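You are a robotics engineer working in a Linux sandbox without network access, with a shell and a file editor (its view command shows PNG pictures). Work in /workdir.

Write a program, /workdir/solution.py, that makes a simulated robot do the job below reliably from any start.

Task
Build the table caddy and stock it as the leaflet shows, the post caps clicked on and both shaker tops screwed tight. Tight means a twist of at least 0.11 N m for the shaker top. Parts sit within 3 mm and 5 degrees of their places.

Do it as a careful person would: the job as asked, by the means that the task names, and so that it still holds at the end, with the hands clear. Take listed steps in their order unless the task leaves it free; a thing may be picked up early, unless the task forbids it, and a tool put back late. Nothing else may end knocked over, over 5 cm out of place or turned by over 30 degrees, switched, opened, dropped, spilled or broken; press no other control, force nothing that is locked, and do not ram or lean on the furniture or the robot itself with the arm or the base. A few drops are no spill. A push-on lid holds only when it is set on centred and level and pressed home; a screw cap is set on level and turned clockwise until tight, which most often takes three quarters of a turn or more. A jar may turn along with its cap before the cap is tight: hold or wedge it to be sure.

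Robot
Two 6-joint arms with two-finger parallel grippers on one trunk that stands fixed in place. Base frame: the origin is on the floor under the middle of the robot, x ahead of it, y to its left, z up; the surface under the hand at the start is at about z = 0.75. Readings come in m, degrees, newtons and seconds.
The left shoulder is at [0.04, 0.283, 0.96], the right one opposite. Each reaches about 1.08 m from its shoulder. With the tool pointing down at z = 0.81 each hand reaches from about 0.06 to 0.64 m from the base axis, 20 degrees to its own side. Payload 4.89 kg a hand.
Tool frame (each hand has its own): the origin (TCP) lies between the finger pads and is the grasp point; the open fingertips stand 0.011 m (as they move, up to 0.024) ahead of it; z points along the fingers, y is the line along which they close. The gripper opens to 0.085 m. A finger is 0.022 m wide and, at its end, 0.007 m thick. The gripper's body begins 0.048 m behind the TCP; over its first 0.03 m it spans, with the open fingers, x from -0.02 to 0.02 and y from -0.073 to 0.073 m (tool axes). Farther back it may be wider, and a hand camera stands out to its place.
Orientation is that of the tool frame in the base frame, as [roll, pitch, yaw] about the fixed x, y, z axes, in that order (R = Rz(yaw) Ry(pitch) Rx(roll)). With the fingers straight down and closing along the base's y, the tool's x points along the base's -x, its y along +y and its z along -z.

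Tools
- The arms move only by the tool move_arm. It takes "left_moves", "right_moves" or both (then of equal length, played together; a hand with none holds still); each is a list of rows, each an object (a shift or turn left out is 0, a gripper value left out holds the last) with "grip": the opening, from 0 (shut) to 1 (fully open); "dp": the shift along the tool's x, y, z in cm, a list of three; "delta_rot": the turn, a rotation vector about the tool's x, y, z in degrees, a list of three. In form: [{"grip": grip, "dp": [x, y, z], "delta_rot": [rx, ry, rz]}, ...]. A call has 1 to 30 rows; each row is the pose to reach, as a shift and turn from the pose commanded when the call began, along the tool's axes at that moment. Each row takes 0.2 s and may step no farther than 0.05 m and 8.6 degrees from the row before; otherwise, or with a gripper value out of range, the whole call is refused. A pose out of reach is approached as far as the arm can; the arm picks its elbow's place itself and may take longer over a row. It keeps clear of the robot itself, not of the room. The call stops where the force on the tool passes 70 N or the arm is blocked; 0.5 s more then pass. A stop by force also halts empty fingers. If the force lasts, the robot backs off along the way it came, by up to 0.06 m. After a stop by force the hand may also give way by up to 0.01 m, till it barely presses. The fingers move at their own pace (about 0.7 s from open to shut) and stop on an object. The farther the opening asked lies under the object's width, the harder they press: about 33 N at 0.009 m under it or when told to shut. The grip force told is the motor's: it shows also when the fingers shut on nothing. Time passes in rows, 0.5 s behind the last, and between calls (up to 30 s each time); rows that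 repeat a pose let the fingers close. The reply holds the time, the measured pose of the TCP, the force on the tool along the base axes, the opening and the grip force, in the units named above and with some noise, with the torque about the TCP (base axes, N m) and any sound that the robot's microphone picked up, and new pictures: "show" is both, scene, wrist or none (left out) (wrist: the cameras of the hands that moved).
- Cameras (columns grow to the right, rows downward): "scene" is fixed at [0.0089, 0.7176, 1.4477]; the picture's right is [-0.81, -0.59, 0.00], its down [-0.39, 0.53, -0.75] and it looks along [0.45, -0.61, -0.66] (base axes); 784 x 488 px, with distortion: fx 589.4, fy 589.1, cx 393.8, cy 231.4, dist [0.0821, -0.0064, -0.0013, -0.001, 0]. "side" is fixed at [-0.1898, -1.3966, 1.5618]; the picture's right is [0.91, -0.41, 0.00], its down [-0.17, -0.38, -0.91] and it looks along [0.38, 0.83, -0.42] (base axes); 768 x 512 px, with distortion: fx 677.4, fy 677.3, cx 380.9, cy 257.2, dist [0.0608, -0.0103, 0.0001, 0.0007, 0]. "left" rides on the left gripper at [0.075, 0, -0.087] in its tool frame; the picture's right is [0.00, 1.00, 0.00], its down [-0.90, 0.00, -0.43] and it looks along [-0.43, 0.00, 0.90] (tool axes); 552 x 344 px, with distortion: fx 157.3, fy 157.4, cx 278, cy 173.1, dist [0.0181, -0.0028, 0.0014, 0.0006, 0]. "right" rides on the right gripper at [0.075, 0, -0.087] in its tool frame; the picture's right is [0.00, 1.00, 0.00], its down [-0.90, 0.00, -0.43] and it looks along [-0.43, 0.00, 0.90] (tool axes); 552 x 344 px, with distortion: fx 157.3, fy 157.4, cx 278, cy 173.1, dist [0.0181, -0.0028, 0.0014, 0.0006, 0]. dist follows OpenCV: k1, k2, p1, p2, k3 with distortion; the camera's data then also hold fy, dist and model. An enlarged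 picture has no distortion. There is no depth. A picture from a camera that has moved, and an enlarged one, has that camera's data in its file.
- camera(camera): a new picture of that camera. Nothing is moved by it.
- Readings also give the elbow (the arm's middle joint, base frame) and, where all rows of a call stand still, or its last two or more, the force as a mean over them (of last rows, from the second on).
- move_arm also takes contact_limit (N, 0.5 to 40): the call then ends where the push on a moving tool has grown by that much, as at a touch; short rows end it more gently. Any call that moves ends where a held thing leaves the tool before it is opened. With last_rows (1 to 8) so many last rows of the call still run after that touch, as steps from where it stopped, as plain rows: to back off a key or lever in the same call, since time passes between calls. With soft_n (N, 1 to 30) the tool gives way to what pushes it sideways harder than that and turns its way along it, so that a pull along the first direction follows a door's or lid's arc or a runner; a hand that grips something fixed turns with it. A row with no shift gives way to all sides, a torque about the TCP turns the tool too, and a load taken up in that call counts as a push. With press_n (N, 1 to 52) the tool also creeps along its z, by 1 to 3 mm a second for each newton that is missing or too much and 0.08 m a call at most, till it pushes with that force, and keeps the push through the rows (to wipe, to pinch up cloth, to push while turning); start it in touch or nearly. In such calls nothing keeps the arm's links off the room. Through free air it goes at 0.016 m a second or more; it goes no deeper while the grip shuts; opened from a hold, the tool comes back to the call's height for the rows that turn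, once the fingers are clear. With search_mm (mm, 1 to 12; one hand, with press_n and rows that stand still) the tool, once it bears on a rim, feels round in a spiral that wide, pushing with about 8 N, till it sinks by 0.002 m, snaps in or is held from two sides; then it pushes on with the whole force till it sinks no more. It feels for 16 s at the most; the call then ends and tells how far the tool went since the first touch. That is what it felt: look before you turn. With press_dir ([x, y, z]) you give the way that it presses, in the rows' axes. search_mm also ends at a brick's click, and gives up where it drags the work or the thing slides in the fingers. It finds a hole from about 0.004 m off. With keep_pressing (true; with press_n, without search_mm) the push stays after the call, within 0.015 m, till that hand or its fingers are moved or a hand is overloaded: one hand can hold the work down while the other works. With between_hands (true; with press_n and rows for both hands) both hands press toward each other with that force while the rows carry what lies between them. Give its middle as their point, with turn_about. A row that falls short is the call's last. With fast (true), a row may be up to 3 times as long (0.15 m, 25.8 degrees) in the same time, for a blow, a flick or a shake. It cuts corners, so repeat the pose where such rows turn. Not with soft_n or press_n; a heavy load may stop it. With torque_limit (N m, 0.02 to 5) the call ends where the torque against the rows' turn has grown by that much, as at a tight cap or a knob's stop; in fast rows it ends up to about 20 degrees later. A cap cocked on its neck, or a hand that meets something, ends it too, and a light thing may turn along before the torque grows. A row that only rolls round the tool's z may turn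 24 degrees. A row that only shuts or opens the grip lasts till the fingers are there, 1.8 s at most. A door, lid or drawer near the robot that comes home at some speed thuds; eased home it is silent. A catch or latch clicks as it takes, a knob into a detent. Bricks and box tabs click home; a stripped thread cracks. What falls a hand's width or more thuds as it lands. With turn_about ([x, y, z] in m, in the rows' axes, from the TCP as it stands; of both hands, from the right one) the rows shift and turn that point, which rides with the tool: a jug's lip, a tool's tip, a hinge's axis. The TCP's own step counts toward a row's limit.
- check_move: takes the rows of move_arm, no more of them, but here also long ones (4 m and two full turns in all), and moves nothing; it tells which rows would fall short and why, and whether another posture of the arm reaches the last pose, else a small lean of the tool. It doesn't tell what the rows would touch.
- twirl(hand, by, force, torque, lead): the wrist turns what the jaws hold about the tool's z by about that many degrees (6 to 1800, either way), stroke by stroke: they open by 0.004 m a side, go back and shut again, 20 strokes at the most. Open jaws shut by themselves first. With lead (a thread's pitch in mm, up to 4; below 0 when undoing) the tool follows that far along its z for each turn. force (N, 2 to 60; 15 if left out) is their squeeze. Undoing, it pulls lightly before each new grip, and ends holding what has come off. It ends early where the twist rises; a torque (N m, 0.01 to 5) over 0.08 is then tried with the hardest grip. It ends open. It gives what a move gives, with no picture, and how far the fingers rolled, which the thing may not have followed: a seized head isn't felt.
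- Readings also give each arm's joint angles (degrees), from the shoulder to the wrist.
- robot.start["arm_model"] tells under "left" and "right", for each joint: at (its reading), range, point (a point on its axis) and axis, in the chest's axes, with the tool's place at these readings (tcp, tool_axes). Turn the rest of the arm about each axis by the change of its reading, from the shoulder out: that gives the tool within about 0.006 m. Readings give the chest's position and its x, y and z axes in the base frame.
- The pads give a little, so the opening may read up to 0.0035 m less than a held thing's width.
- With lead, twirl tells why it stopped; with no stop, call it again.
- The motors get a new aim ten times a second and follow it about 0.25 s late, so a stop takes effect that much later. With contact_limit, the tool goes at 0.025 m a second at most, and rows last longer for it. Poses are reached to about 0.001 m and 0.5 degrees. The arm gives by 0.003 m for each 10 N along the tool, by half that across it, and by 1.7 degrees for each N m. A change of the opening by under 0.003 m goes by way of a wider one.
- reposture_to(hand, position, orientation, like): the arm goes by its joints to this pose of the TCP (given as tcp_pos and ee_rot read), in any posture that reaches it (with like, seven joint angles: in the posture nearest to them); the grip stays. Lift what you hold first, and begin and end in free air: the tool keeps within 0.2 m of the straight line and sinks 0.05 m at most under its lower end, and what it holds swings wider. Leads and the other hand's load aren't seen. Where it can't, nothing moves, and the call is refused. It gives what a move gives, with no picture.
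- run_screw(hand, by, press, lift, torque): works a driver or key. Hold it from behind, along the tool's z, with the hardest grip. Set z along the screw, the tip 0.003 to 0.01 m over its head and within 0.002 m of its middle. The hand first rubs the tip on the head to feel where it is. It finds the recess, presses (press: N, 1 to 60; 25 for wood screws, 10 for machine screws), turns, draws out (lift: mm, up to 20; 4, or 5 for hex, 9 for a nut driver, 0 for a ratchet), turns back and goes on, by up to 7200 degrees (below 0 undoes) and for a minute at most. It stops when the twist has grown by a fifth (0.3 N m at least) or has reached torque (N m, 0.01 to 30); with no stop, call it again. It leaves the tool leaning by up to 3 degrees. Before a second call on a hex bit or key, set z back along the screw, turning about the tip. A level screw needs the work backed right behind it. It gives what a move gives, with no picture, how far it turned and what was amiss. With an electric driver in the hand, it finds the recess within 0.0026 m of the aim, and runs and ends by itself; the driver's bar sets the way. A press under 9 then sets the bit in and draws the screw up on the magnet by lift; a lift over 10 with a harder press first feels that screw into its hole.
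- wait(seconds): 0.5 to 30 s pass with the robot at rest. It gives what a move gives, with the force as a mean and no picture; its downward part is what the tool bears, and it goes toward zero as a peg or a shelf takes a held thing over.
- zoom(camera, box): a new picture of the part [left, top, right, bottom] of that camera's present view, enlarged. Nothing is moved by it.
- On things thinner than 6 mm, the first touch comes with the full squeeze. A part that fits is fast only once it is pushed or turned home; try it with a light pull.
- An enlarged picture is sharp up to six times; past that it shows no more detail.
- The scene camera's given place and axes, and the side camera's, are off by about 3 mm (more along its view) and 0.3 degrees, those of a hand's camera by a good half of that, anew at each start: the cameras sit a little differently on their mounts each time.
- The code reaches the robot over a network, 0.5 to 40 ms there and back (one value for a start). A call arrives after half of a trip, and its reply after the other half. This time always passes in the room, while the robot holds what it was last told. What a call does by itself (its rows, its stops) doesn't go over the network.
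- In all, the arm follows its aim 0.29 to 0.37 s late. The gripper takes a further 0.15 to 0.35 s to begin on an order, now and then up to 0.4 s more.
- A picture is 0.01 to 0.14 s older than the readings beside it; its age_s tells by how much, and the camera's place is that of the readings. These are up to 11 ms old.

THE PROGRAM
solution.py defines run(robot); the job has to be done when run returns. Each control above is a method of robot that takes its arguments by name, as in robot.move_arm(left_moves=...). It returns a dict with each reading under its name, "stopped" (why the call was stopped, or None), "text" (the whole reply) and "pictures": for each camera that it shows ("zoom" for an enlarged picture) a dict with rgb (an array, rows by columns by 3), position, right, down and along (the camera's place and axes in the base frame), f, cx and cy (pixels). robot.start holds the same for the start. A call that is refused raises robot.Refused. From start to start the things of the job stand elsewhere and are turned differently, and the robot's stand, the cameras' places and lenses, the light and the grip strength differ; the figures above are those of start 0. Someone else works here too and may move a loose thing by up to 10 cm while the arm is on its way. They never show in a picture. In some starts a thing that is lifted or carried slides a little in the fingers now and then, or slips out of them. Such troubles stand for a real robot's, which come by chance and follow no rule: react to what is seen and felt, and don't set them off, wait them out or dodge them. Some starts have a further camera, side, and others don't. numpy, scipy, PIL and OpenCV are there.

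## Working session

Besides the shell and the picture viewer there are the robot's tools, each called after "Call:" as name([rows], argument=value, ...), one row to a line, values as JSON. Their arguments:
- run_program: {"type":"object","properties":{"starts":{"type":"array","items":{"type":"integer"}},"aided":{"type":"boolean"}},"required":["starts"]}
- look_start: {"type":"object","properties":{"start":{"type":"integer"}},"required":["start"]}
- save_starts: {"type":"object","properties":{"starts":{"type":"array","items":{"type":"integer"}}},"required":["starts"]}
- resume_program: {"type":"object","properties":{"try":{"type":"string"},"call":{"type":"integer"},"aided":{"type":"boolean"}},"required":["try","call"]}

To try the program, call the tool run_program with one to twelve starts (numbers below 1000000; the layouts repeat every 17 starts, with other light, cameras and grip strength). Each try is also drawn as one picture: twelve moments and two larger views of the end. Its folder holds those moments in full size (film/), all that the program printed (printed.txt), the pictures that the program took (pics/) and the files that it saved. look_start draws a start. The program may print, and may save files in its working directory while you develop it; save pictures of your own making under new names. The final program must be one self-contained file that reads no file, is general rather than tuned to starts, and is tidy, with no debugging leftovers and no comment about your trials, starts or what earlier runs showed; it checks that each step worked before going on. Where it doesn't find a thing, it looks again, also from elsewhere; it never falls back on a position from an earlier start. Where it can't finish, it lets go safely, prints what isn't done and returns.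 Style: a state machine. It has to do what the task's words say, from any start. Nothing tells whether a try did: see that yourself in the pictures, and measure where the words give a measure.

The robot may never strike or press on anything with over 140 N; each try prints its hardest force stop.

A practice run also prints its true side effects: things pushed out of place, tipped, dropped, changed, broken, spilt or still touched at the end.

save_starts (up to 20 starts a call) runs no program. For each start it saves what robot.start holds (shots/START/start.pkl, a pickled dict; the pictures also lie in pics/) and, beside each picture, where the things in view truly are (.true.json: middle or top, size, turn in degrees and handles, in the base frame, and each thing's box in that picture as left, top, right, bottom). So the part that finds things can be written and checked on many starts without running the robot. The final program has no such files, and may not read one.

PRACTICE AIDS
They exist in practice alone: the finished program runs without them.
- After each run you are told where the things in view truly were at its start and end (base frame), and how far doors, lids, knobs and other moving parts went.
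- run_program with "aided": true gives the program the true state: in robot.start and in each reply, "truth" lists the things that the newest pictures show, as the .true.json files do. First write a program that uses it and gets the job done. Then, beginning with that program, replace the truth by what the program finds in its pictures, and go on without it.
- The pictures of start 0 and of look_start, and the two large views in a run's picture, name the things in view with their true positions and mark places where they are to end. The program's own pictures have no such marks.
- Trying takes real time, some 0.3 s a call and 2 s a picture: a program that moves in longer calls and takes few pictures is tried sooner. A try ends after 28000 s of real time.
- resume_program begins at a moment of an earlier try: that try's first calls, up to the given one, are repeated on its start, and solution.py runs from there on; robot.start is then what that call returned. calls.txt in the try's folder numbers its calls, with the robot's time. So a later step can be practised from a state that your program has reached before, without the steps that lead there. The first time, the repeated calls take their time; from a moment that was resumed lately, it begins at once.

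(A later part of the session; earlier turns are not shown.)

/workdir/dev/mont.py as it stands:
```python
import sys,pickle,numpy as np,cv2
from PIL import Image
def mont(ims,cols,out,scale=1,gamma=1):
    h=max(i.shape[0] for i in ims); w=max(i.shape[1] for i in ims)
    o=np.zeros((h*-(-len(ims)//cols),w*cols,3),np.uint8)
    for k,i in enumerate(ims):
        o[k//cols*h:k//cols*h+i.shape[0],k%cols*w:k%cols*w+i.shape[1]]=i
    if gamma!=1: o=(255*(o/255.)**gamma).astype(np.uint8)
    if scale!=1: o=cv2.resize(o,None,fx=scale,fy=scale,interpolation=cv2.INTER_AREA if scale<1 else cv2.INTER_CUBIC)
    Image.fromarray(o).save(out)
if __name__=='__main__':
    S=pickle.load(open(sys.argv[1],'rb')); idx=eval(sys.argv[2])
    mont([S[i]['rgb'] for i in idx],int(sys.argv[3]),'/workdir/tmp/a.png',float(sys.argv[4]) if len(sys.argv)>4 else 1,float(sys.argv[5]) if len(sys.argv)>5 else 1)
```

```bash
cd /workdir && cat dev/src/10_geom.py dev/src/20_shape.py dev/src/30_parts.py
```

```text
"""Build the table caddy and stock it as its leaflet shows.

The program is a state machine (class Job).  It finds every part by fitting a
model of it to pictures from the hand cameras, plans grasps and paths against a
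model of the table, and checks each step by sight and touch before it goes on.
Lengths are in metres, except in the drawings of the shapes, which are in mm.
"""
import collections
import functools
import itertools
import math

import cv2
import numpy as np
from scipy import ndimage
from scipy.spatial import ConvexHull
from scipy.spatial.transform import Rotation

MM = 1e-3
X, Y, Z = np.eye(3)
TABLE = 0.75


class Trouble(Exception):
    """A step did not go as planned; the state machine decides what follows."""


# ------------------------------------------------------------------ geometry

def unit(v):
    v = np.asarray(v, float)
    return v / (np.linalg.norm(v, axis=-1, keepdims=True) + 1e-12)


def norm(v):
    return np.linalg.norm(v, axis=-1)


def pose(R=np.eye(3), p=(0, 0, 0)):
    """The 4 x 4 pose (or stack of poses) with axes R and origin p."""
    R, p = np.asarray(R, float), np.asarray(p, float)
    T = np.zeros(np.broadcast_shapes(R.shape[:-2], p.shape[:-1]) + (4, 4))
    T[..., :3, :3], T[..., :3, 3], T[..., 3, 3] = R, p, 1
    return T


def shift(x=0.0, y=0.0, z=0.0):
    return pose(p=(x, y, z))


def rotation(rotvec):
    return Rotation.from_rotvec(rotvec).as_matrix()


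def spin(axis, degrees):
    """A turn (or stack of turns) about an axis through the origin."""
    return pose(rotation(np.radians(degrees)[..., None] * np.asarray(axis, float)))


def inv(T):
    R = np.swapaxes(T[..., :3, :3], -1, -2)
    return pose(R, -(R @ T[..., :3, 3:])[..., 0])


def apply(T, points):
    """Points (N x 3) carried by a pose, or by each of a stack of poses."""
    return np.asarray(points) @ np.swapaxes(T[..., :3, :3], -1, -2) + T[..., None, :3, 3]


def at(T, point):
    return T[..., :3, :3] @ np.asarray(point, float) + T[..., :3, 3]


def moved(T, by):
    """The pose shifted along the axes that it is given in."""
    return pose(T[..., :3, :3], T[..., :3, 3] + by)


def turned(T, rotvec, about):
    """The pose turned (radians) about a point."""
    R = rotation(rotvec)
    return pose(R @ T[..., :3, :3], (R @ (T[..., :3, 3] - about)[..., None])[..., 0] + about)


def turn_between(A, B):
    """The rotation vector (radians) that takes the axes of A to those of B."""
    return Rotation.from_matrix(B[..., :3, :3] @ np.swapaxes(A[..., :3, :3], -1, -2)).as_rotvec()


def angle_between(A, B):
    return np.degrees(norm(turn_between(A, B)))


def blend(A, B, share):
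    share = np.asarray(share, float)[..., None]
    return pose(rotation(share * turn_between(A, B)) @ A[:3, :3], A[:3, 3] + share * (B[:3, 3] - A[:3, 3]))


def swing(a, b):
    """The shortest rotation vector that takes direction a to direction b."""
    axis = np.cross(a, b)
    return unit(axis) * np.arctan2(norm(axis), np.sum(a * b, -1))[..., None]


def tilt(T):
    return np.degrees(np.arccos(np.clip(T[..., 2, 2], -1, 1)))


def heading(T):
    return math.degrees(math.atan2(T[1, 0], T[0, 0]))


def frame(y, z, origin):
    y, z = unit(y), unit(z)
    return pose(np.stack([np.cross(y, z), y, z], -1), origin)


DOWN = pose(np.diag([-1.0, 1.0, -1.0]))


# -------------------------------------------------------------------- shapes

class Shape:
    """A rigid body: solids for hiding and collision, edge samples for fitting.

    An edge sample is a point on the core line of a rounded edge, with the
    edge's direction, the normals of its two faces and its radius."""

    def __init__(self, spacing=4.0):
        self.spacing, self.solids, self._samples = spacing, [], []

    def edge(self, start, end, a, b, radius=0.3):
        start, end, a, b = (np.array(v, float) for v in (start, end, a, b))
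        count = max(2, int(norm(end - start) / self.spacing))
        for share in np.arange(1, count + 1) / (count + 1):
            core = start + share * (end - start) - radius * (a + b) / (1 + a @ b)
            self._samples.append([*core * MM, *unit(end - start), *a, *b, radius * MM])

    def rim(self, centre, r, a, b, radius=0.3, arc=(0, 360)):
        """A circular edge; a and b are the normals of its faces as (outward, upward)."""
        count = max(2, int(math.radians(arc[1] - arc[0]) * r / self.spacing))
        for R in spin(Z, arc[0] + (np.arange(count) + 0.5) / count * (arc[1] - arc[0]))[:, :3, :3]:
            na, nb = R @ unit([a[0], 0, a[1]]), R @ unit([b[0], 0, b[1]])
            core = np.array(centre) + r * R[:, 0] - radius * (na + nb) / (1 + na @ nb)
            self._samples.append([*core * MM, *R[:, 1], *na, *nb, radius * MM])

    def solid(self, low, high, corner=0.0):
        """A box whose upright edges are rounded by corner."""
        low, high = np.minimum(low, high) * MM, np.maximum(low, high) * MM
        self.solids.append(((low + high) / 2, (high - low) / 2, corner * MM))

    def block(self, low, high, corner=0.3, radius=0.3, ends=(-1, 1)):
        """A solid with its edges: the upright ones, and the rims at the given ends."""
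        self.solid(low, high, corner if corner > 1 else 0)
        low, high = np.minimum(low, high).astype(float), np.maximum(low, high).astype(float)
        middle, half = (low + high) / 2, (high - low) / 2
        for k, (a, b) in enumerate([(X, Y), (Y, -X), (-X, -Y), (-Y, X)]):
            upright = middle + (a + b) * half
            self.edge(upright - half * Z, upright + half * Z, a, b, corner)
            for end in ends:
                side, reach = middle + (a + end * Z) * half, b * (half - corner)
                if norm(reach) > 0.5:
                    self.edge(side - reach, side + reach, a, end * Z, radius)
                if corner > 1:
                    self.rim(upright - corner * (a + b) + end * half * Z, corner, (1, 0), (0, end),
                             radius, (90 * k, 90 * k + 90))

    def cylinder(self, r, bottom, top, radius=0.3, ends=(-1, 1), x=0.0, y=0.0):
        self.block((x - r, y - r, bottom), (x + r, y + r, top), r, radius, ends)

    def plate(self, outline, thickness, radius=0.4):
        """The edges of a board with this anticlockwise outline in x and z."""
        points = np.array([(x, 0, z) for x, z in outline], float)
        normals = np.cross(Y, unit(np.roll(points, -1, 0) - points))
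        for k, start in enumerate(points):
            for side in (-Y, Y):
                self.edge(start + side * thickness / 2, points[(k + 1) % len(points)] + side * thickness / 2,
                          normals[k], side, radius)
            if np.cross(normals[k - 1], normals[k])[1] < -0.9:
                self.edge(start - Y * thickness / 2, start + Y * thickness / 2, normals[k - 1], normals[k], radius)

    def add(self, other, offset):
        offset = np.array(offset) * MM
        self._samples += [[*(sample[:3] + offset), *sample[3:]] for sample in other._samples]
        self.solids += [(centre + offset, half, corner) for centre, half, corner in other.solids]

    def finish(self):
        samples = np.array(self._samples)
        self.core, self.along, self.a, self.b = (samples[:, k:k + 3] for k in (0, 3, 6, 9))
        self.radius, self.outward = samples[:, 12], unit(self.a + self.b)
        self.skin = self.core + self.radius[:, None] * self.outward
        self.low = np.min([centre - half for centre, half, _ in self.solids], 0)
        self.high = np.max([centre + half for centre, half, _ in self.solids], 0)
        self.middle, self.reach = (self.low + self.high) / 2, norm(self.high - self.low) / 2
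        self.hull = self.skin[ConvexHull(self.skin).vertices]
        return self

    def distance(self, points):
        """The signed distance of points (in the shape's frame) from its solids."""
        best = np.full(points.shape[:-1], np.inf, np.float32)
        for centre, half, corner in self.solids:
            x, y, z = (np.abs(points[..., k] - np.float32(centre[k])) - np.float32(half[k] - corner * (k < 2))
                       for k in range(3))
            side = np.hypot(np.maximum(x, 0), np.maximum(y, 0)) + np.minimum(np.maximum(x, y), 0) - np.float32(corner)
            best = np.minimum(best, np.hypot(np.maximum(side, 0), np.maximum(z, 0)) + np.minimum(np.maximum(side, z), 0))
        return best

    def hides(self, eye, points):
        """Which of the points the solids hide from the eye."""
        hidden = np.zeros(len(points), bool)
        ray = eye - points
        ray = np.where(np.abs(ray) < 1e-9, 1e-9, ray)
        for centre, half, corner in self.solids:
            start, half = points - centre, half - 0.2 * MM
            first, second = (-half - start) / ray, (half - start) / ray
            enter, leave = np.minimum(first, second).max(1), np.maximum(first, second).min(1)
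            if corner:
                r = math.hypot(half[0] - corner, half[1] - corner) + corner - 0.3 * MM
                a, b = np.sum(ray[:, :2] ** 2, 1), np.sum(start[:, :2] * ray[:, :2], 1)
                root = np.sqrt(np.maximum(b * b - a * (np.sum(start[:, :2] ** 2, 1) - r * r), 0))
                enter, leave = np.maximum(enter, (-b - root) / a), np.minimum(leave, (-b + root) / a)
            hidden |= np.maximum(enter, 0) < np.minimum(leave, 1)
        return hidden

    def contour(self, eye):
        """Edge points as the eye sees them, their normals, which show, and which are outline."""
        sight = eye - self.core
        front_a, front_b = (np.sum(n * sight, 1) > self.radius for n in (self.a, self.b))
        grazing = unit(np.cross(self.along, sight))
        grazing *= np.sign(np.sum(grazing * self.outward, 1))[:, None]
        outline = front_a != front_b
        normals = np.where(outline[:, None], grazing, self.outward)
        points = self.core + self.radius[:, None] * normals
        return points, normals, outline | (front_a & front_b & (self.radius < 2.5 * MM)), outline



# ------------------------------------------------------------ the kit's parts

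POST = (114, 54.5)
FLOOR, WALL, STUD = 18, 73, 81
SHOULDER, NECK = 64.3, 78
CORNERS = list(itertools.product((-1, 1), repeat=2))


def base_shape():
    shape = Shape()
    shape.block((-125, -65.8, 0), (125, 65.8, FLOOR), corner=1, radius=1, ends=(1,))
    for a, b in CORNERS:
        for u0, v0, u1, v1 in [(-4.25, -4.25, 9, 9), (-9, 3, -4.25, 9), (3, -9, 9, -4.25), (-9, -9, -3, -3)]:
            shape.block((a * (POST[0] + u0), b * (POST[1] + v0), FLOOR), (a * (POST[0] + u1), b * (POST[1] + v1), WALL), ends=(1,))
        shape.cylinder(3.45, WALL, STUD, radius=1.9, ends=(1,), x=a * POST[0], y=b * POST[1])
    return shape.finish()


def board_shape(right_half):
    """A board from the right half of its outline, which runs from the foot to the top."""
    shape = Shape()
    shape.plate(right_half + [(-x, z) for x, z in reversed(right_half)], 5)
    shape.solid((-max(right_half)[0], -2.5, 0), (max(right_half)[0], 2.5, 55))
    return shape


def handle_shape():
    shape = board_shape([(111, 0), (111, 27.5), (117, 27.5), (117, 0), (127, 0), (127, 55), (61.5, 55), (61.5, 27.5),
                         (55.5, 27.5), (55.5, 55), (47.5, 55), (47.5, 135), (32.5, 150)])
    shape.plate([(-35, 112), (-35, 136), (35, 136), (35, 112)], 5)
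    shape.solid((-47.5, -2.5, 55), (47.5, 2.5, 139))
    shape.solid((-39, -2.5, 139), (39, 2.5, 150))
    return shape.finish()


def pot_shape(neck, top, bore=None):
    shape = Shape(3)
    shape.block((-20.4, -20.4, 0), (20.4, 20.4, SHOULDER), corner=5.8, radius=0.7)
    if top > NECK:
        shape.rim((0, 0, SHOULDER), bore, (-1, 0), (0, 1))
        shape.solid((-neck, -neck, SHOULDER), (neck, neck, top), neck)
    else:
        shape.cylinder(neck, SHOULDER, top, radius=0.4 if bore else 1.4, ends=(1,))
        if bore:
            shape.rim((0, 0, top), bore, (-1, 0), (0, 1))
    return shape.finish()


def lid_shape(r, side, crown, top, bore, crease):
    """A cylinder, bored from below, that tapers to a flat crown."""
    shape, slope = Shape(2), (top - side, r - crown)
    shape.cylinder(r, 0, side, ends=(-1,))
    shape.rim((0, 0, 0), bore, (-1, 0), (0, -1))
    shape.rim((0, 0, side), r, (1, 0), slope)
    shape.rim((0, 0, top), crown, slope, (0, 1), radius=crease)
    shape.solid((-crown, -crown, side), (crown, crown, top), crown)
    return shape.finish()


def box_shape(length, width, height, radius=0.5, spacing=5):
    shape = Shape(spacing)
    shape.block((-length / 2, -width / 2, 0), (length / 2, width / 2, height), corner=radius, radius=radius)
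    return shape.finish()


def rack_shape(boards):
    """The rack with its cheeks; with boards, as it looks when full."""
    shape = Shape(6)
    shape.block((-129.5, -108.5, 0), (129.5, 108.5, 8), ends=(1,))
    for kind, x, y in RACK:
        if boards:
            shape.add(kind.shape, (x, y, 8))
        else:
            for side in (-1, 1):
                shape.solid((x - 34, y + side * 3.5, 8), (x + 34, y + side * 10, 21))
    return shape.finish()


class Kind:
    """A kind of thing: its shape, its colour, and the size of the blob that it makes from above.

    A colour is given by the middle and width of log(red / green) and log(blue / green), and by bounds
    on the log brightness, all taken relative to the room."""

    def __init__(self, name, shape, colour, blob, tint=0.5, flips=()):
        self.name, self.shape, self.colour, self.blob, self.tint = name, shape, colour, blob * MM, tint
        self.flips = np.array([turned(np.eye(4), np.radians(flip), shape.middle) for flip in [0 * Z, *flips]])
        inside = np.random.default_rng(0).uniform(shape.low, shape.high, (20000, 3))
        self.inside = inside[shape.distance(inside) < -1.5 * MM][:40]
        self.sparse, gaps = [], np.ones(len(shape.skin))
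        while len(self.sparse) < 110:
            self.sparse.append(gaps.argmax())
            gaps = np.minimum(gaps, norm(shape.skin - shape.skin[gaps.argmax()]))

    def righted(self, T):
        """Of the poses that look the same as T, the most upright."""
        return T @ self.flips[np.argmin(tilt(T @ self.flips).round())]


WALNUT, OAK = (0.25, 0.08, -0.14, 0.1, -9, 9), (0.21, 0.08, -0.34, 0.1, -9, 9)
SLATE = (-0.1, 0.05, 0.12, 0.06, -9, 9)
BASE = Kind("base", base_shape(), WALNUT, 60)
MAT = Kind("mat", box_shape(258, 258, 8, spacing=8), SLATE, 90)
LONG = Kind("long board", board_shape([(109.5, 0), (109.5, 55)]).finish(), OAK, 30, flips=[180 * Y])
END = Kind("end board", board_shape([(50, 0), (50, 55), (3, 55), (3, 27.5)]).finish(), OAK, 25)
HANDLE = Kind("handle", handle_shape(), OAK, 40)
DIVIDER = Kind("divider", board_shape([(3, 27.5), (3, 0), (51.5, 0), (51.5, 55)]).finish(), WALNUT, 25)
CAP = Kind("post cap", lid_shape(12, 10.8, 8.3, 14.5, 3.7, 2.6), (0.2, 0.12, -0.9, 0.3, -9, 9), 8)
TOP = Kind("shaker top", lid_shape(17.5, 13.2, 14.55, 16.3, 14, 0.3), (-0.02, 0.06, 0.06, 0.08, 0.15, 9), 10)
SALT = Kind("salt pot", pot_shape(13.1, NECK, 10.8), (0, 0.05, 0.03, 0.06, 0.2, 9), 15)
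PEPPER = Kind("pepper pot", pot_shape(13.1, NECK, 10.8), (0, 0.12, 0.05, 0.12, -9, -0.1), 15, tint=0.2)
CHILLI = Kind("chilli pot", pot_shape(16.7, 76.7), (0.72, 0.3, -0.02, 0.14, -9, 9), 15)
PICKS = Kind("toothpick pot", pot_shape(13, 80, 15), (-0.4, 0.15, 0.33, 0.13, -9, 9), 15)
WAD = Kind("napkin wad", box_shape(104, 38, 104), (0.04, 0.04, -0.05, 0.05, 0.1, 9), 22, flips=[90 * Y, 180 * Y, 270 * Y])
CARTON = Kind("sugar carton", box_shape(101.8, 38.9, 67.5), (-0.49, 0.13, -0.35, 0.13, -9, 9), 22, flips=[180 * Y])
RACK = [(DIVIDER, -68, -86), (DIVIDER, 68, -86), (END, -68, -43), (END, 68, -43), (LONG, 0, 0), (LONG, 0, 43), (HANDLE, 0, 86)]
EMPTY_RACK = Kind("rack", rack_shape(False), SLATE, 70)
FULL_RACK = Kind("rack", rack_shape(True), (0.22, 0.08, -0.3, 0.14, -9, 9), 70)
FULL_RACK.inside = np.vstack([kind.inside[:8] + np.array([x, y, 8]) * MM for kind, x, y in RACK])
FLAT, POTS, LIDS = (BASE, MAT, EMPTY_RACK, FULL_RACK), (SALT, PEPPER, CHILLI, PICKS), (CAP, TOP)
BOARDS, PACKS = (LONG, END, HANDLE, DIVIDER), (WAD, CARTON)
```

```bash
cd /workdir && cat dev/src/40_sight.py dev/src/45_find.py
```

```text
# ---------------------------------------------------------------------- sight

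CAMERA = frame(unit([-0.9026, 0, -0.4305]), unit([-0.4305, 0, 0.9026]), (0.075, 0, -0.087))


class Camera:
    """What is known of a hand camera's errors: how it sits, the bias of its given place, its colour cast."""

    def __init__(self):
        self.mount, self.bias, self.count, self.cast = np.zeros(6), np.zeros(6), 0, np.zeros(2)

    def compare(self, given, tcp):
        nominal = tcp @ CAMERA
        self.count += 1
        self.bias += (np.r_[(nominal - given)[:3, 3], turn_between(given, nominal)] - self.bias) / self.count

    def correct(self, given):
        steady = pose(cv2.Rodrigues(self.bias[3:])[0] @ given[:3, :3], given[:3, 3] + self.bias[:3])
        return steady @ pose(cv2.Rodrigues(self.mount[3:])[0], self.mount[:3])


class View:
    """An enlarged picture from a hand camera, and the things that stood in its way."""

    def __init__(self, picture, camera, tcp, screens=()):
        self.rgb, self.camera, self.screens = picture["rgb"], camera, list(screens)
        self.given = frame(picture["down"], picture["along"], picture["position"])
        camera.compare(self.given, tcp)
        self.focal, self.centre = picture["f"], np.array([picture["cx"], picture["cy"]])
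        self.size = np.array(self.rgb.shape[1::-1])
        self.tone = cv2.GaussianBlur(np.sqrt(self.rgb.astype(np.float32) + 8), (0, 0), 0.8)
        self.shrink = min(1.0, (self.given[2, 3] - TABLE) / self.focal / (1.3 * MM))
        self._maps = {}

    @property
    def pose(self):
        return self.camera.correct(self.given)

    @property
    def eye(self):
        return self.pose[:3, 3]

    def project(self, points):
        T = self.pose
        local = (points - T[:3, 3]) @ T[:3, :3]
        return self.focal * local[..., :2] / np.maximum(local[..., 2:], 0.005) + self.centre

    def within(self, pixels, border=2):
        return np.all((pixels > border) & (pixels < self.size - 1 - border), -1)

    def hues(self):
        """The picture, shrunk, as log(red / green), log(blue / green) and log brightness."""
        small = cv2.resize(self.rgb, None, fx=self.shrink, fy=self.shrink, interpolation=cv2.INTER_AREA)
        red, green, blue = np.log(small.astype(np.float32) + 4).transpose(2, 0, 1)
        return np.dstack([red - green, blue - green, green - np.median(green)])

    def grain(self):
        """The shrunk picture's edges, as strength times the cosine and sine of twice their direction."""
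        small = cv2.resize(np.sqrt(self.rgb.astype(np.float32) + 8), None, fx=self.shrink, fy=self.shrink, interpolation=cv2.INTER_AREA)
        dx, dy = (cv2.Sobel(small, -1, *order) / 8 for order in ((1, 0), (0, 1)))
        doubled = np.dstack([np.sum(dx * dx - dy * dy, 2), np.sum(2 * dx * dy, 2)])
        return cv2.GaussianBlur(doubled / (norm(doubled)[..., None] + 0.45 ** 2), (0, 0), 0.7)

    def likeness(self, colour):
        if colour not in self._maps:
            red, red_width, blue, blue_width, darkest, lightest = colour
            off = (self.hues[..., :2] - self.camera.cast - (red, blue)) / (red_width, blue_width)
            bounds = np.clip(0.5 + 2.5 * np.minimum(self.hues[..., 2] - darkest, lightest - self.hues[..., 2]), 0, 1)
            self._maps[colour] = cv2.GaussianBlur((bounds / (1 + (np.sum(off ** 2, 2) / 2) ** 2)).astype(np.float32), (0, 0), 0.7)
        return self._maps[colour]

    def sample(self, image, pixels):
        """Values of a shrunk picture at pixels of the full one; 0 outside it."""
        return cv2.remap(image, ((pixels + 0.5) * self.shrink - 0.5).astype(np.float32), None, cv2.INTER_LINEAR)

    def resemblance(self, kind, poses):
        """For each pose, sums and their counts: of matching edges, of the colour within, of the colour around."""
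        shape, index, count = kind.shape, kind.sparse, len(kind.sparse)
        local = (inv(self.pose) @ poses).astype(np.float32)
        points = apply(local, np.vstack([shape.skin[index], kind.inside, shape.middle]).astype(np.float32))
        rays = points[..., :2] / np.maximum(points[..., 2:], 0.005)
        pixels = np.float32(self.focal) * rays + self.centre.astype(np.float32)
        seen, eye = self.within(pixels), inv(local)[:, :3, 3]
        front_a, front_b = (eye @ n[index].T > np.sum(n * shape.core, 1)[index] for n in (shape.a, shape.b))
        outline = seen[:, :count] & (front_a != front_b)
        shown = outline | (seen[:, :count] & front_a & (shape.radius[index] < 2.5 * MM))
        along = shape.along[index].astype(np.float32) @ np.swapaxes(local[:, :3, :3], 1, 2)
        u, v = (along[..., k] - rays[:, :count, k] * along[..., 2] for k in (0, 1))
        grain = self.sample(self.grain, pixels[:, :count])
        agree = (grain[..., 0] * (v * v - u * u) - grain[..., 1] * 2 * u * v) / (u * u + v * v + 1e-9)
        outward = np.stack([v, -u], -1) / (np.hypot(u, v)[..., None] + 1e-9)
        outward *= np.sign(np.sum(outward * (pixels[:, :count] - pixels[:, -1:]), -1))[..., None]
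        lopsided = norm(np.sum((agree * outline)[..., None] * outward, 1))
        likeness = self.likeness(kind.colour)
        around = self.sample(likeness, pixels[:, :count] + outward * np.float32(3 / self.shrink))
        return np.array([np.sum(agree * shown, 1) - 0.6 * lopsided, shown.sum(1),
                         self.sample(likeness, pixels[:, count:]).sum(1), seen[:, count:].sum(1),
                         np.sum(around * outline, 1), outline.sum(1)])

    def screened(self, points, others=()):
        """Which of the points lie behind the hands or behind one of the others (shape, pose)."""
        hidden, eye, middle = np.zeros(len(points), bool), self.eye, points.mean(0)
        way, spread = unit(middle - eye), norm(points - middle).max()
        for shape, T in [*self.screens, *others]:
            offset = at(T, shape.middle) - eye
            if norm(offset - way * np.clip(offset @ way, 0, norm(middle - eye))) < shape.reach + spread:
                back = inv(T)
                hidden |= shape.hides(at(back, eye), apply(back, points))
        return hidden

    def edges(self, shape, T, reach, others=()):
        """For each contour point in sight: the picture's edges within reach pixels across it."""
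        eye = at(inv(T), self.eye)
        points, normals, shown, outline = shape.contour(eye)
        index = np.flatnonzero(shown & self.within(self.project(apply(T, points))))
        probes = points[index] + 0.4 * MM * normals[index]
        if len(index):
            index = index[~(shape.hides(eye, probes) | self.screened(apply(T, probes), others))]
        if len(index) < 4:
            return None
        points = apply(T, points[index])
        pixels = self.project(points)
        along = unit(self.project(points + MM * shape.along[index] @ T[:3, :3].T) - pixels)
        across = np.stack([-along[:, 1], along[:, 0]], 1)
        line = pixels[:, None] + np.arange(-reach - 2, reach + 3)[:, None] * across[:, None]
        tone = sum(cv2.remap(self.tone, (line + k * along[:, None]).astype(np.float32), None, cv2.INTER_LINEAR,
                             borderMode=cv2.BORDER_REPLICATE) for k in (-1.5, 0, 1.5))
        slope = norm(tone[:, 2:] - tone[:, :-2]) / 6
        before, here, after = slope[:, :-2], slope[:, 1:-1], slope[:, 2:]
        offsets = np.arange(-reach, reach + 1) + np.clip(
            0.5 * (before - after) / np.minimum(before - 2 * here + after, -1e-6), -0.5, 0.5)
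        strengths = ((here > before) & (here >= after)) * here ** 2 / (here ** 2 + 0.25 ** 2)
        return Edges(index, points, across, offsets, strengths, outline[index])

    def gradients(self, edges, middle):
        """How the edges move across themselves with a shift and turn of the thing, and of the mount."""
        T = self.pose
        local = (edges.points - T[:3, 3]) @ T[:3, :3]
        pull = np.column_stack([edges.across, -np.sum(edges.across * local[:, :2], 1) / local[:, 2]]) * self.focal / local[:, 2:]
        world = pull @ T[:3, :3].T
        return np.hstack([world, np.cross(edges.points - middle, world)]), -np.hstack([pull, np.cross(local, pull)])


Edges = collections.namedtuple("Edges", "index points across offsets strengths outline")
Fit = collections.namedtuple("Fit", "pose support count doubt")
MOUNT_PLAY = np.array([0.002] * 3 + [0.003] * 3)


def freedom(shifts, degrees, T=np.eye(4)):
    """The motions that a fit may make: likely shifts (mm) and turns along the axes of T."""
    return np.kron(np.eye(2), T[:3, :3]) * np.concatenate([np.ones(3) * shifts * MM, np.radians(np.ones(3) * degrees)])


def fit(shape, T, views, free, others=(), reaches=(10, 6, 3), cameras=()):
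    """Refine a pose till the shape's contour lies on the pictures' edges; the given cameras are refined with it."""
    state = np.concatenate([np.zeros(6), *(camera.mount / MOUNT_PLAY for camera in cameras)])
    for reach in reaches:
        middle, rows, found = at(T, shape.middle), [], []
        for view in views:
            edges = view.edges(shape, T, reach, others)
            if edges:
                of_thing, of_mount = view.gradients(edges, middle)
                rows.append(np.hstack([of_thing @ free, *(of_mount * MOUNT_PLAY * (c is view.camera) for c in cameras)]))
                found.append(edges)
        if not found:
            return Fit(T, 0.0, 0, np.full(6, np.inf))
        J, offsets, strengths = np.vstack(rows), np.vstack([e.offsets for e in found]), np.vstack([e.strengths for e in found])
        step = np.zeros(len(state))
        for blur in np.geomspace(reach / 2, max(0.7, reach / 5), 8):
            votes = strengths * np.exp(-0.5 * ((offsets - (J @ step)[:, None]) / blur) ** 2)
            total = votes.sum(1)
            weights = total / (total + 0.2) / blur ** 2
            normal = J.T @ (J * weights[:, None]) + np.eye(len(state))
            step = np.linalg.solve(normal, J.T @ (weights * (votes * offsets).sum(1) / (total + 1e-9)) - state)
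        state += step
        motion = free @ step[:6]
        T = moved(turned(T, motion[3:], middle), motion[:3])
        for k, camera in enumerate(cameras, 1):
            camera.mount = state[6 * k:6 * k + 6] * MOUNT_PLAY
    doubt = np.sqrt(np.diag(free @ np.linalg.inv(normal)[:6, :6] @ free.T))
    return Fit(T, float(np.minimum(total, 1).mean()), len(total), doubt)


# ------------------------------------------------------------ finding a thing

RANDOM = np.random.default_rng(0)
QUARTER_TURNS = pose(Rotation.create_group("O").as_matrix())
CELL = 0.004
GRID = np.stack(np.meshgrid(np.arange(0.16, 1.0, CELL), np.arange(-0.72, 0.76, CELL), [TABLE], indexing="ij"), -1)[:, :, 0]


def cells(points):
    """The cells of GRID under the points."""
    index = np.round((points[..., :2] - GRID[0, 0, :2]) / CELL).astype(int)
    return np.clip(index[..., 0], 0, GRID.shape[0] - 1), np.clip(index[..., 1], 0, GRID.shape[1] - 1)


def relief(sweeps):
    """Heights above the table (NaN where unseen), from stereo between successive views of sweeps along y."""
    layer, pixel, votes = 0.008, 1.7 * MM, np.zeros((*GRID.shape[:2], 36), np.float32)
    matcher = cv2.StereoSGBM_create(-4, 64, 5, P1=400, P2=3000, disp12MaxDiff=1, uniquenessRatio=12,
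                                    speckleWindowSize=60, speckleRange=1, mode=cv2.STEREO_SGBM_MODE_HH)
    for sweep in sweeps:
        for pair in itertools.pairwise(sorted(sweep, key=lambda view: view.eye[1])):
            first, second = pair
            plane = np.stack(np.meshgrid(np.arange(0.1, 1.05, pixel), first.eye[1] + np.arange(-0.32, 0.32, pixel),
                                         [TABLE], indexing="ij"), -1)[:, :, 0]
            pixels = [view.project(plane).astype(np.float32) for view in pair]
            flats = [cv2.remap(view.tone, uv, None, cv2.INTER_LINEAR) for view, uv in zip(pair, pixels)]
            both = first.within(pixels[0]) & second.within(pixels[1])
            parallax = matcher.compute(*(cv2.convertScaleAbs(f, alpha=110 / np.median(f[both])) for f in flats)) / 16 * pixel
            keep = first.within(pixels[0], 6) & (parallax > -3 * pixel)
            keep &= second.within(second.project(plane - parallax[..., None] * Y), 6)
            rise = parallax[keep] / (parallax[keep] + second.eye[1] - first.eye[1])
            points = plane[keep] + rise[:, None] * (first.eye - plane[keep])
            hits = np.zeros(votes.shape, np.uint8)
            hits[(*cells(points), np.clip(np.round((points[:, 2] - TABLE) / layer).astype(int), 0, 35))] = 1
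            votes += ndimage.maximum_filter(hits, (1, 1, 3))
    solid = ndimage.uniform_filter(votes, (3, 3, 1)) > 1.7
    return np.where(solid.any(2), np.maximum(34 - np.argmax(solid[..., ::-1], 2), 0) * layer, np.nan)


def blobs(kind, views, heights=None):
    """Spots on the table, likeliest first, where the views agree on a blob of the kind's colour (and height)."""
    middle = min(kind.shape.middle[2] + 4 * MM, 0.04)
    share, seen = 0, 0
    for view in views:
        pixels = view.project(GRID + middle * Z)
        share, seen = share + view.sample(view.likeness(kind.colour), pixels), seen + view.within(pixels)
    share = share / np.maximum(seen, 1)
    if heights is not None and kind in POTS:
        share += 0.6 * ((heights > 0.03) & (heights < 0.1))
    size = kind.blob / CELL
    blob = ndimage.gaussian_filter(share, 0.7 * size) - 0.8 * ndimage.gaussian_filter(share, 2.2 * size)
    peaks = (blob == ndimage.maximum_filter(blob, int(1 + 2 * size))) & (blob > 0.03)
    return (GRID[peaks] + middle * Z)[np.argsort(-blob[peaks])]


def facing(views, point, count=4):
    """Up to count views, spread over those that show the point."""
    shown = sorted((view for view in views if view.within(view.project(point), 15)), key=lambda view: view.eye[1])
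    return [shown[k] for k in np.unique(np.linspace(0, len(shown) - 1, count).round().astype(int))] if shown else []


def resemblance(kind, poses, views):
    """A score for each pose, near 1 for the true one.  A thing is likelier to stand than to lean or lie."""
    edges, shown, within, inside, around, outline = sum(view.resemblance(kind, poses) for view in views)
    contrast = within / np.maximum(inside, 40) - around / np.maximum(outline, 20)
    return edges / np.maximum(shown, 60) + kind.tint * contrast - 0.04 * np.minimum(tilt(poses) / 15, 1)


def stands_out(kind, T, heights):
    """From 0 to 1: how well the relief rises with the thing and falls off around it."""
    within, middle = apply(T, kind.inside), at(T, kind.shape.middle)
    around = middle + (kind.shape.reach + 0.008) * apply(spin(Z, np.arange(0, 360, 15)), X[None])[:, 0]
    return np.mean(heights[cells(within)] > within[:, 2] - TABLE - 0.007) * np.mean(~(heights[cells(around)] > middle[2] - TABLE + 0.012))


def grounded(shape, poses, highest=0.02):
    """The poses, raised or lowered till the thing's lowest point is on the table, or at most so high above it."""
    foot = apply(poses, shape.hull)[..., 2].min(-1) - TABLE
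    return moved(poses, (np.clip(foot, 0, highest) - foot)[..., None] * Z)


def jostled(shape, poses, free):
    motion = RANDOM.standard_normal((len(poses), 6)) @ free.T
    return moved(turned(poses, motion[:, 3:], at(poses, shape.middle)), motion[:, :3])


def breed(kind, poses, views, free, resting=True):
    """Breed the likeliest of the poses for some rounds, with ever smaller changes.  Gives the best score and pose."""
    for size in 0.62 ** np.arange(6):
        scores = resemblance(kind, poses, views)
        best = poses[np.argsort(-scores)[:int(5 + 35 * size)]]
        young = jostled(kind.shape, np.repeat(best, 400 // len(best), 0), free * size)
        if resting:
            rolled = best[0] @ shift(*kind.shape.middle) @ QUARTER_TURNS @ shift(*-kind.shape.middle)
            young = grounded(kind.shape, np.concatenate([young, rolled]))
        poses = np.concatenate([best, young])
    return scores.max(), kind.righted(best[0])


def search(kind, spot, views, enough=9.0):
    """The best score and pose of a thing that stands, leans or lies near a spot."""
    count, results = 6000 if kind in FLAT else 1200, []
    rests = [np.eye(4), spin(X, RANDOM.uniform(10, 50, count)) @ spin(Z, 90 * RANDOM.integers(0, 4, count)),
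             RANDOM.choice(QUARTER_TURNS[tilt(QUARTER_TURNS) > 45], count)]
    for rest in rests[:1] if kind in FLAT else rests:
        poses = spin(Z, RANDOM.uniform(0, 360, count)) @ rest @ shift(*-kind.shape.middle)
        poses = grounded(kind.shape, moved(poses, spot + RANDOM.normal(0, 0.3 * kind.blob + MM, (count, 3))), 0)
        if kind in FLAT:
            results.append(breed(kind, poses, views, freedom((10, 10, 0), (0, 0, 6))))
        else:
            results.append(breed(kind, moved(poses, Z * 8 * MM * RANDOM.integers(0, 2, (count, 1))), views, freedom(3, 7)))
        if results[-1][0] > enough:
            break
    return max(results, key=lambda result: result[0])
```

```bash
cd /workdir && cat dev/src/50_arm.py dev/x0.py dev/build.py dev/dv.py tmp/t3.py
```

```text
# ---------------------------------------------------------------------- arms

OPEN = 0.085


def fingertip(width):
    """How far the fingertips stand ahead of the TCP at this opening."""
    return np.sqrt(0.0575 ** 2 - (0.037 - (0.0854 - width) / 2) ** 2) - 0.033


class Arm:
    """One arm: its kinematics, and moves along paths given in the base frame."""

    LIMITS = np.array([(-120, 120), (-80, 100), (18, 152), (-50, 255), (28, 152), (-170, 170)])

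    def __init__(self, link, name):
        self.link, self.name, self.side = link, name, 1 if name == "left" else -1
        model = link.readings["arm_model"][name]
        points, axis = np.array(model["point"]) + link.readings["chest position"], np.array(model["axis"][1])
        self.shoulder = points[0]
        self.upper, self.fore = (norm(np.cross(points[b] - points[a], axis)) for a, b in ((1, 3), (3, 4)))
        self.offset = (points[5] - points[0]) @ axis
        self.knuckle = norm((points[6] - points[5])[:2])
        self.hand = points[5, 2] - link.readings[name + "_tcp_pos"][2]
        self.aim, self.aim_known = self.tcp, False
        self.camera = Camera()
        self.load = None

    def reading(self, what):
        return np.array(self.link.readings[f"{self.name}_{what}"], float)

    @property
    def tcp(self):
        return pose(Rotation.from_euler("xyz", self.reading("ee_rot"), degrees=True).as_matrix(), self.reading("tcp_pos"))

    @property
    def width(self):
        return float(self.reading("gripper_width"))

    def posture(self, T):
        """Joint angles (degrees) for tool poses, and points along the arm from elbow to wrist."""
        z = T[..., :3, 2]
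        wrist = T[..., :3, 3] - self.hand * z
        out = wrist - self.shoulder
        swivel = np.arctan2(out[..., 1], out[..., 0]) - np.arcsin(np.clip(self.offset / norm(out[..., :2]), -1, 1))
        ahead = np.stack([np.cos(swivel), np.sin(swivel), 0 * swivel], -1)
        across = np.cross(Z, ahead)
        link = unit(np.cross(z, across))
        r, h = np.sum((out - self.knuckle * link) * ahead, -1), (out - self.knuckle * link)[..., 2]
        bend = np.arccos(np.clip((r * r + h * h - self.upper ** 2 - self.fore ** 2) / (2 * self.upper * self.fore), -1, 1))
        lean = np.arctan2(r, h) - np.arctan2(self.fore * np.sin(bend), self.upper + self.fore * np.cos(bend))
        pitch = lean + bend + np.arctan2(link[..., 2], np.sum(link * ahead, -1))
        splay = math.pi / 2 + self.side * np.arcsin(np.clip(np.sum(z * across, -1), -1, 1))
        back = -T[..., :3, 0]
        roll = self.side * np.arctan2(-np.sum(np.cross(link, back) * z, -1), np.sum(link * back, -1))
        elbow = self.shoulder + self.upper * (np.sin(lean)[..., None] * ahead + np.cos(lean)[..., None] * Z)
        inner = wrist - self.knuckle * link
        chain = np.stack([elbow, inner - self.offset * across, inner, wrist], -2)
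        return np.degrees(np.stack([-self.side * swivel, lean, bend, pitch, splay, roll], -1)), chain

    def slack(self, T):
        """Degrees to the nearest joint limit; below 0 where a pose is out of reach or near the trunk."""
        joints, chain = self.posture(T)
        slack = np.minimum(joints - self.LIMITS[:, 0], self.LIMITS[:, 1] - joints).min(-1)
        low = chain[..., 1:, :]
        return np.where(np.all(low[..., 0] > np.where(low[..., 2] < 1.08, 0.21, 0.13), -1), slack, -1)

    def arc(self, A, B):
        """Poses along the straight line from A to B, turning the way that the wrist allows."""
        ends = self.posture(np.stack([A, B]))[0][:, 5]
        tip = swing(A[:3, 2], B[:3, 2])
        count = 1 + int(max(norm(B[:3, 3] - A[:3, 3]) / 0.015, abs(ends[1] - ends[0]) / 4, norm(tip) / 0.05))
        share = np.arange(1, count + 1)[:, None] / count
        path = pose(rotation(share * tip) @ A[:3, :3], A[:3, 3] + share * (B[:3, 3] - A[:3, 3]))
        roll = ends[0] + share[:, 0] * (ends[1] - ends[0])
        return path @ spin(Z, self.side * (self.posture(path)[0][:, 5] - roll))

    def _rows(self, path, step):
        """The poses of a path, respaced to rows of at most step metres and 8 degrees."""
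        path = np.concatenate([[self.aim], path])
        cost = np.maximum(norm(np.diff(path[:, :3, 3], axis=0)) / step, angle_between(path[:-1], path[1:]) / 8)
        marks = np.concatenate([[0], np.cumsum(cost + 1e-9)])
        places = np.interp(np.linspace(0, marks[-1], 1 + math.ceil(marks[-1]))[1:], marks, np.arange(len(path)))
        starts = np.minimum(places.astype(int), len(path) - 2)
        return [blend(path[k], path[k + 1], place - k) for k, place in zip(starts, places)]

    def row(self, T):
        local = inv(self.aim) @ T
        return {"dp": list(local[:3, 3] * 100), "delta_rot": list(np.degrees(turn_between(np.eye(4), local)))}

    def play(self, poses, width=None, **options):
        """One row for each pose.  Tells whether the move ran to its end."""
        for first in range(0, len(poses), 30):
            part, before = poses[first:first + 30], self.aim
            rows = [self.row(T) for T in part]
            if width is not None:
                rows[0]["grip"] = float(np.clip(width / OPEN, 0, 1))
            reply = self.link.call("move_arm", **{self.name + "_moves": rows}, **options)
            self.aim = part[-1]
            if reply["stopped"] or "press_n" in options:
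                self._recover_aim(before, "press_n" in options or "contact_limit" in options)
            if reply["stopped"]:
                return False
        return True

    def _recover_aim(self, before, straight):
        """After a stop the aim is only known to lie on the line of the move, or near the tool."""
        way = self.aim[:3, 2] if norm(self.aim[:3, 3] - before[:3, 3]) < 1e-4 else unit(self.aim[:3, 3] - before[:3, 3])
        on_line = moved(self.aim, way * (way @ (self.tcp - self.aim)[:3, 3]))
        near = norm((on_line - self.tcp)[:3, 3]) < 2.5 * MM and angle_between(on_line, self.tcp) < 1.5
        self.aim, self.aim_known = on_line if straight and near else self.tcp, False

    def follow(self, *legs, width=None, step=0.045, rest=1, **options):
        """Move along the legs (poses, or stacks of poses), passing through the end of each."""
        poses, start = [], self.aim
        for leg in legs:
            poses += self._rows(np.reshape(leg, (-1, 4, 4)), step)
            self.aim = poses[-1]
        self.aim = start
        return self.play(poses + poses[-1:] * rest, width, **options)

    def grip(self, width):
        self.play([self.aim], width)
        return self.width

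    def sync(self):
        """In free air: make the aim exactly known again, by naming a pose outright."""
        if not self.aim_known:
            T = self.tcp
            try:
                reply = self.link.call(
                    "reposture_to", hand=self.name, position=list(T[:3, 3]), like=list(self.reading("joint angles")),
                    orientation=list(Rotation.from_matrix(T[:3, :3]).as_euler("xyz", degrees=True)))
                self.aim, self.aim_known = T, not reply["stopped"]
            except self.link.robot.Refused:
                self.aim = T

    def can_follow(self, poses):
        reply = self.link.call("check_move", **{self.name + "_moves": [self.row(T) for T in poses]})
        return not any("fall short" in key for key in reply)


class Link:
    """The calls to the robot, with the newest readings and what was heard."""

    def __init__(self, robot):
        self.robot, self.readings, self.text = robot, dict(robot.start), ""

    def call(self, name, **arguments):
        reply = getattr(self.robot, name)(**arguments)
        self.readings.update(reply)
        self.text = reply["text"]
        return reply

import pickle, time
SHOTS=[]
def desc(T): return '(%.1f %.1f %.1f) yaw %.2f tilt %.2f'%(*(T[:3,3]*1000),heading(T),tilt(T))
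def upright(x,y,z,yaw): return shift(x,y,z)@spin(Z,yaw)
def state(a,tag=''):
    r=a.link.readings; print(tag,'t',r['clock'],desc(a.tcp),'F',a.reading('contact_force'),'M',a.reading('moment'),'w',a.width,r['stopped'])
def go(a,T,h=1.05,width=None,**k):
    h=max(h,a.aim[2,3],T[2,3]); A=moved(a.aim,Z*(h-a.aim[2,3])); B=moved(T,Z*(h-T[2,3]))
    path=a.arc(A,B)
    if a.slack(np.concatenate([path,[T]])).min()<0: print('slack',a.name,desc(T),a.slack(path).min()); return False
    return a.follow(*([A] if A[2,3]>a.aim[2,3]+1e-4 else []),path,*([T] if B[2,3]>T[2,3]+1e-4 else []),width=width,**k)
def station(cam,yaw,pitch=0):
    R=spin(Z,yaw)@spin(Y,-pitch)@DOWN
    return moved(R,np.array(cam)-R[:3,:3]@CAMERA[:3,3])
def snap(a,box,tag=''):
    p=dict(a.link.call('zoom',camera=a.name,box=[float(b) for b in box])['pictures']['zoom']); p.update(tag=tag,hand=a.name,tcp=a.tcp,width=a.width); SHOTS.append(p)
    return View(p,a.camera,a.tcp)
def peek(a,P,r,tag=''):
    q=at(inv(a.tcp@CAMERA),P); x=q[:2]/q[2]; k=np.clip(172/(157.3*r/q[2]*math.sqrt(1+x[1]**2)),1,6)
    half=np.array([276,172])/k; c=np.clip(157.3*x*(1+0.018*(x@x))+[278,173],half,[552,344]-half)
    return snap(a,[*(c-half),*(c+half)],tag)
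def save(): pickle.dump(SHOTS,open('shots.pkl','wb'))
def setup(robot):
    L=Link(robot); return L,Arm(L,'left'),Arm(L,'right')
def park(a): go(a,station((0.35,0.55*a.side,1.22),0))
def aimed(P,yaw,pitch,d,off=0,aim=0):
    R=spin(Z,yaw)@spin(Y,-pitch)@DOWN
    ray=R[:3,:3]@unit([-math.tan(math.radians(aim)),math.tan(math.radians(off)),1])
    return moved(R,np.array(P)-d*ray-R[:3,:3]@CAMERA[:3,3])
def posts(a,B):
    return [peek(a,at(B,np.array([i*114,j*54.5,60])*MM),0.03,'post') for i,j in CORNERS]
def creep(a,way,dist,step,limit,**k):
    n=max(1,round(dist/step)); return not a.play([moved(a.aim,np.array(way)*dist*(i+1)/n) for i in range(n)],contact_limit=limit,**k)
import glob,sys
src=''.join(open(f).read() for f in sorted(glob.glob('/workdir/dev/src/*.py')))
src=src.rstrip('\n')+'\n'
open('/workdir/dev/sol.py','w').write(src)
if len(sys.argv)>1:
    tail='' if sys.argv[1]=='final' else '\n\n'+''.join(open(f'/workdir/dev/{a}.py').read()+'\n' for a in sys.argv[1:])
    open('/workdir/solution.py','w').write(src+tail)
print(src.count('\n'),'lines')
import sys,pickle,json,time
sys.path.insert(0,'/workdir/dev')
from sol import *
from mont import mont
np.set_printoptions(precision=2,suppress=True,linewidth=200)
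def overlay(view,items,k=1,gamma=0.75,others=()):
    im=cv2.resize((255*(view.rgb/255.)**gamma).astype(np.uint8),None,fx=k,fy=k,interpolation=cv2.INTER_CUBIC)
    for shape,T in items:
        e=view.edges(shape,T,2,[o for o in others if o[1] is not T])
        if e:
            for uv in view.project(e.points): cv2.circle(im,tuple(int(a) for a in((uv+.5)*k-.5)*16),int(8*k+4),(255,0,255),-1,cv2.LINE_AA,4)
    return im
def upright(x,y,z,yaw): return shift(x,y,z)@spin(Z,yaw)
def desc(T): return '(%.1f %.1f %.1f) yaw %.2f tilt %.2f'%(*(T[:3,3]*1000),heading(T),tilt(T))
def dimfit(make,d0,sig,groups,reaches=(12,8,5,3,3,2)):
    """groups: list of [T, views, free]"""
    d=np.array(d0,float); sig=np.array(sig,float); n=len(d); G=len(groups); st=np.zeros(n+6*G)
    for reach in reaches:
        sh=make(*d); alts=[]
        for k in range(n):
            for e in (1e-3,-1e-3):
                a=make(*(d+e*np.eye(n)[k]))
                if len(a.core)==len(sh.core): break
            alts.append((a,e))
        rows=[];F=[]
        for gi,(T,views,free) in enumerate(groups):
            for v in views:
                e=v.edges(sh,T,reach)
                if not e: continue
                g=v.gradients(e,at(T,sh.middle))[0]; eye=at(inv(T),v.eye)
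                J=np.zeros((len(g),len(st))); J[:,n+6*gi:n+6*gi+6]=g@free
                for k,(a,eps) in enumerate(alts):
                    if len(a.core)==len(sh.core): J[:,k]=((apply(T,a.contour(eye)[0][e.index])-e.points)*g[:,:3]).sum(1)/eps*sig[k]
                rows.append(J);F.append(e)
        J=np.vstack(rows); off=np.vstack([e.offsets for e in F]); w=np.vstack([e.strengths for e in F]); s=np.zeros(len(st))
        for b in np.geomspace(reach/2,max(0.7,reach/5),8):
            q=w*np.exp(-.5*((off-(J@s)[:,None])/b)**2); t=q.sum(1); ww=t/(t+.2)/b**2
            H=J.T@(J*ww[:,None])+np.eye(len(st)); s=np.linalg.solve(H,J.T@(ww*(q*off).sum(1)/(t+1e-9))-st)
        st+=s; d=d+s[:n]*sig
        for gi,g in enumerate(groups):
            m=g[2]@s[n+6*gi:n+6*gi+6]; g[0]=moved(turned(g[0],m[3:],at(g[0],sh.middle)),m[:3])
    print('dims',d,'+-',np.sqrt(np.diag(np.linalg.inv(H)))[:n]*sig,'support %.2f'%np.minimum(t,1).mean(),[desc(g[0]) for g in groups])
    return make(*d)
import glob
DATA={int(d.split('start')[-1]):d for d in sorted(glob.glob('/workdir/runs/01[345]_start*'))}
def load(s):
    S=pickle.load(open(DATA[s]+'/shots.pkl','rb')); truth=pickle.load(open(DATA[s]+'/truth.pkl','rb')); return S,truth
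def views(S,C=None):
    C=C or {'left':Camera(),'right':Camera()}; V=[]
    for p in S:
        T=p['tcp'] if not isinstance(p['tcp'],tuple) else pose(p['tcp'][1],p['tcp'][0])
        v=View(p,C[p['hand']],T); v.tag=p['tag']; v.hand=p['hand']; v.tcp=T; V.append(v)
    return V,C
SHAPES={n:k.shape for n,k in dict(base=BASE,mat=MAT,handle=HANDLE,divider=DIVIDER,cap=CAP,top=TOP,salt=SALT,pepper=PEPPER,chilli=CHILLI,picks=PICKS,wad=WAD,carton=CARTON,**{'long board':LONG,'end board':END}).items()}
KINDS={n:[k for k in globals().values() if isinstance(k,Kind) and k.shape is s][0] for n,s in SHAPES.items()}
def calibrated(s):
    S,truth=load(s); V,C=views(S)
    b=truth[0]; T=upright(*b['centre'][:2],.75,b['yaw'])
    f=fit(SHAPES['base'],T,[v for v in V if v.tag=='base'],freedom((1,1,.2),(0.01,0.01,2)),reaches=(16,10,6,4,3,2),cameras=list(C.values()))
    for h in C: C[h].cast=np.median(np.concatenate([v.hues[::4,150:400:4,:2].reshape(-1,2) for v in V if v.tag=='survey' and v.hand==h]),0)
    return V,truth,C,f
NAMES={'caddy base':'base','handle board':'handle','long board':'long board','end board':'end board','cross divider':'divider','salt pot':'salt','pepper pot':'pepper','chilli pot':'chilli','toothpick pot':'picks','sugar sachet carton':'carton','cream napkin wad':'wad','post cap':'cap'}
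def truth_poses(truth):
    out=[]
    for t in truth:
        n=NAMES[t['name']]; sh=SHAPES[n]; T=upright(*t['centre'],t['yaw']+(180 if n=='wad' else 0))@shift(z=-sh.middle[2])
        out.append((n,T,abs(t['tilt']-(90 if n=='wad' else 0))<4))
    return out
def ortho(SV,h=.77,reg=((.15,.95),(-.7,.78)),px=.0017):
    xs,ys=np.arange(*reg[0],px)[::-1],np.arange(*reg[1],px)[::-1]; G=np.stack([*np.meshgrid(xs,ys,indexing='ij'),np.full((len(xs),len(ys)),h)],-1)
    best=np.argmin([abs(ys-v.eye[1]) for v in SV],0); im=np.zeros(G.shape,np.uint8)
    for k,v in enumerate(SV): im[:,best==k]=cv2.remap(v.rgb,v.project(G).astype(np.float32),None,cv2.INTER_LINEAR)[:,best==k]
    return (255*(im/255.)**.8).astype(np.uint8),lambda P:(int((ys[0]-P[1])/px),int((xs[0]-P[0])/px))
import sys; sys.path.insert(0,'/workdir/dev')
from dv import *
for s in eval(sys.argv[1]):
    V,truth,C,f=calibrated(s); TP=truth_poses(truth); SV=[v for v in V if v.tag=='survey']; t0=time.time(); out='%d'%s; found=[]
    H=relief([SV[:8],SV[8:]])
    for n,k,cnt,tries in (('base',BASE,1,2),('rack',FULL_RACK,1,2),('mat',MAT,1,1),('carton',CARTON,1,3),('wad',WAD,1,3),('chilli',CHILLI,1,2),('picks',PICKS,1,3),('salt',SALT,1,3),('pepper',PEPPER,1,6),('top',TOP,2,7),('cap',CAP,4,7)):
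        res=[]; big=k in FLAT
        spots=[p for p in blobs(k,SV,H) if big or all(sh.distance(at(inv(T),p)[None])[0]>0.003 for nn,sh,T in found if nn not in('mat',))][:tries]
        for i,p in enumerate(spots):
            vs=facing(SV,p)
            if not vs: continue
            sc,T=search(k,p,vs,0.9); res.append((sc,i,T,1 if big or k is WAD else stands_out(k,T,H)))
        res.sort(key=lambda r:-r[0]-.4*r[3]); out+=' | %s '%n+' '.join('%.2f/%.1f#%d'%(r[0],r[3],r[1]) for r in res[max(0,cnt-2):cnt+1])
        for sc,i,T,_ in res[:cnt]: found.append((n,k.shape,T))
        for nn,T,ok in TP:
            if nn==n or (n=='rack' and nn=='handle'):
                e=min(norm(at(T,SHAPES[nn].middle)-at(r[2],k.shape.middle if n!='rack' else (0,.083,.083))) for r in res[:cnt])*1e3
                if e>7: out+=' ERR%.0f'%e
    print(out[out.index('| carton'):] if 'ERR' not in out[:out.index('| carton')] else out,s,'%.0fs'%(time.time()-t0)); pickle.dump([(n,T) for n,sh,T in found],open(f'tmp/found{s}.pkl','wb'))
```

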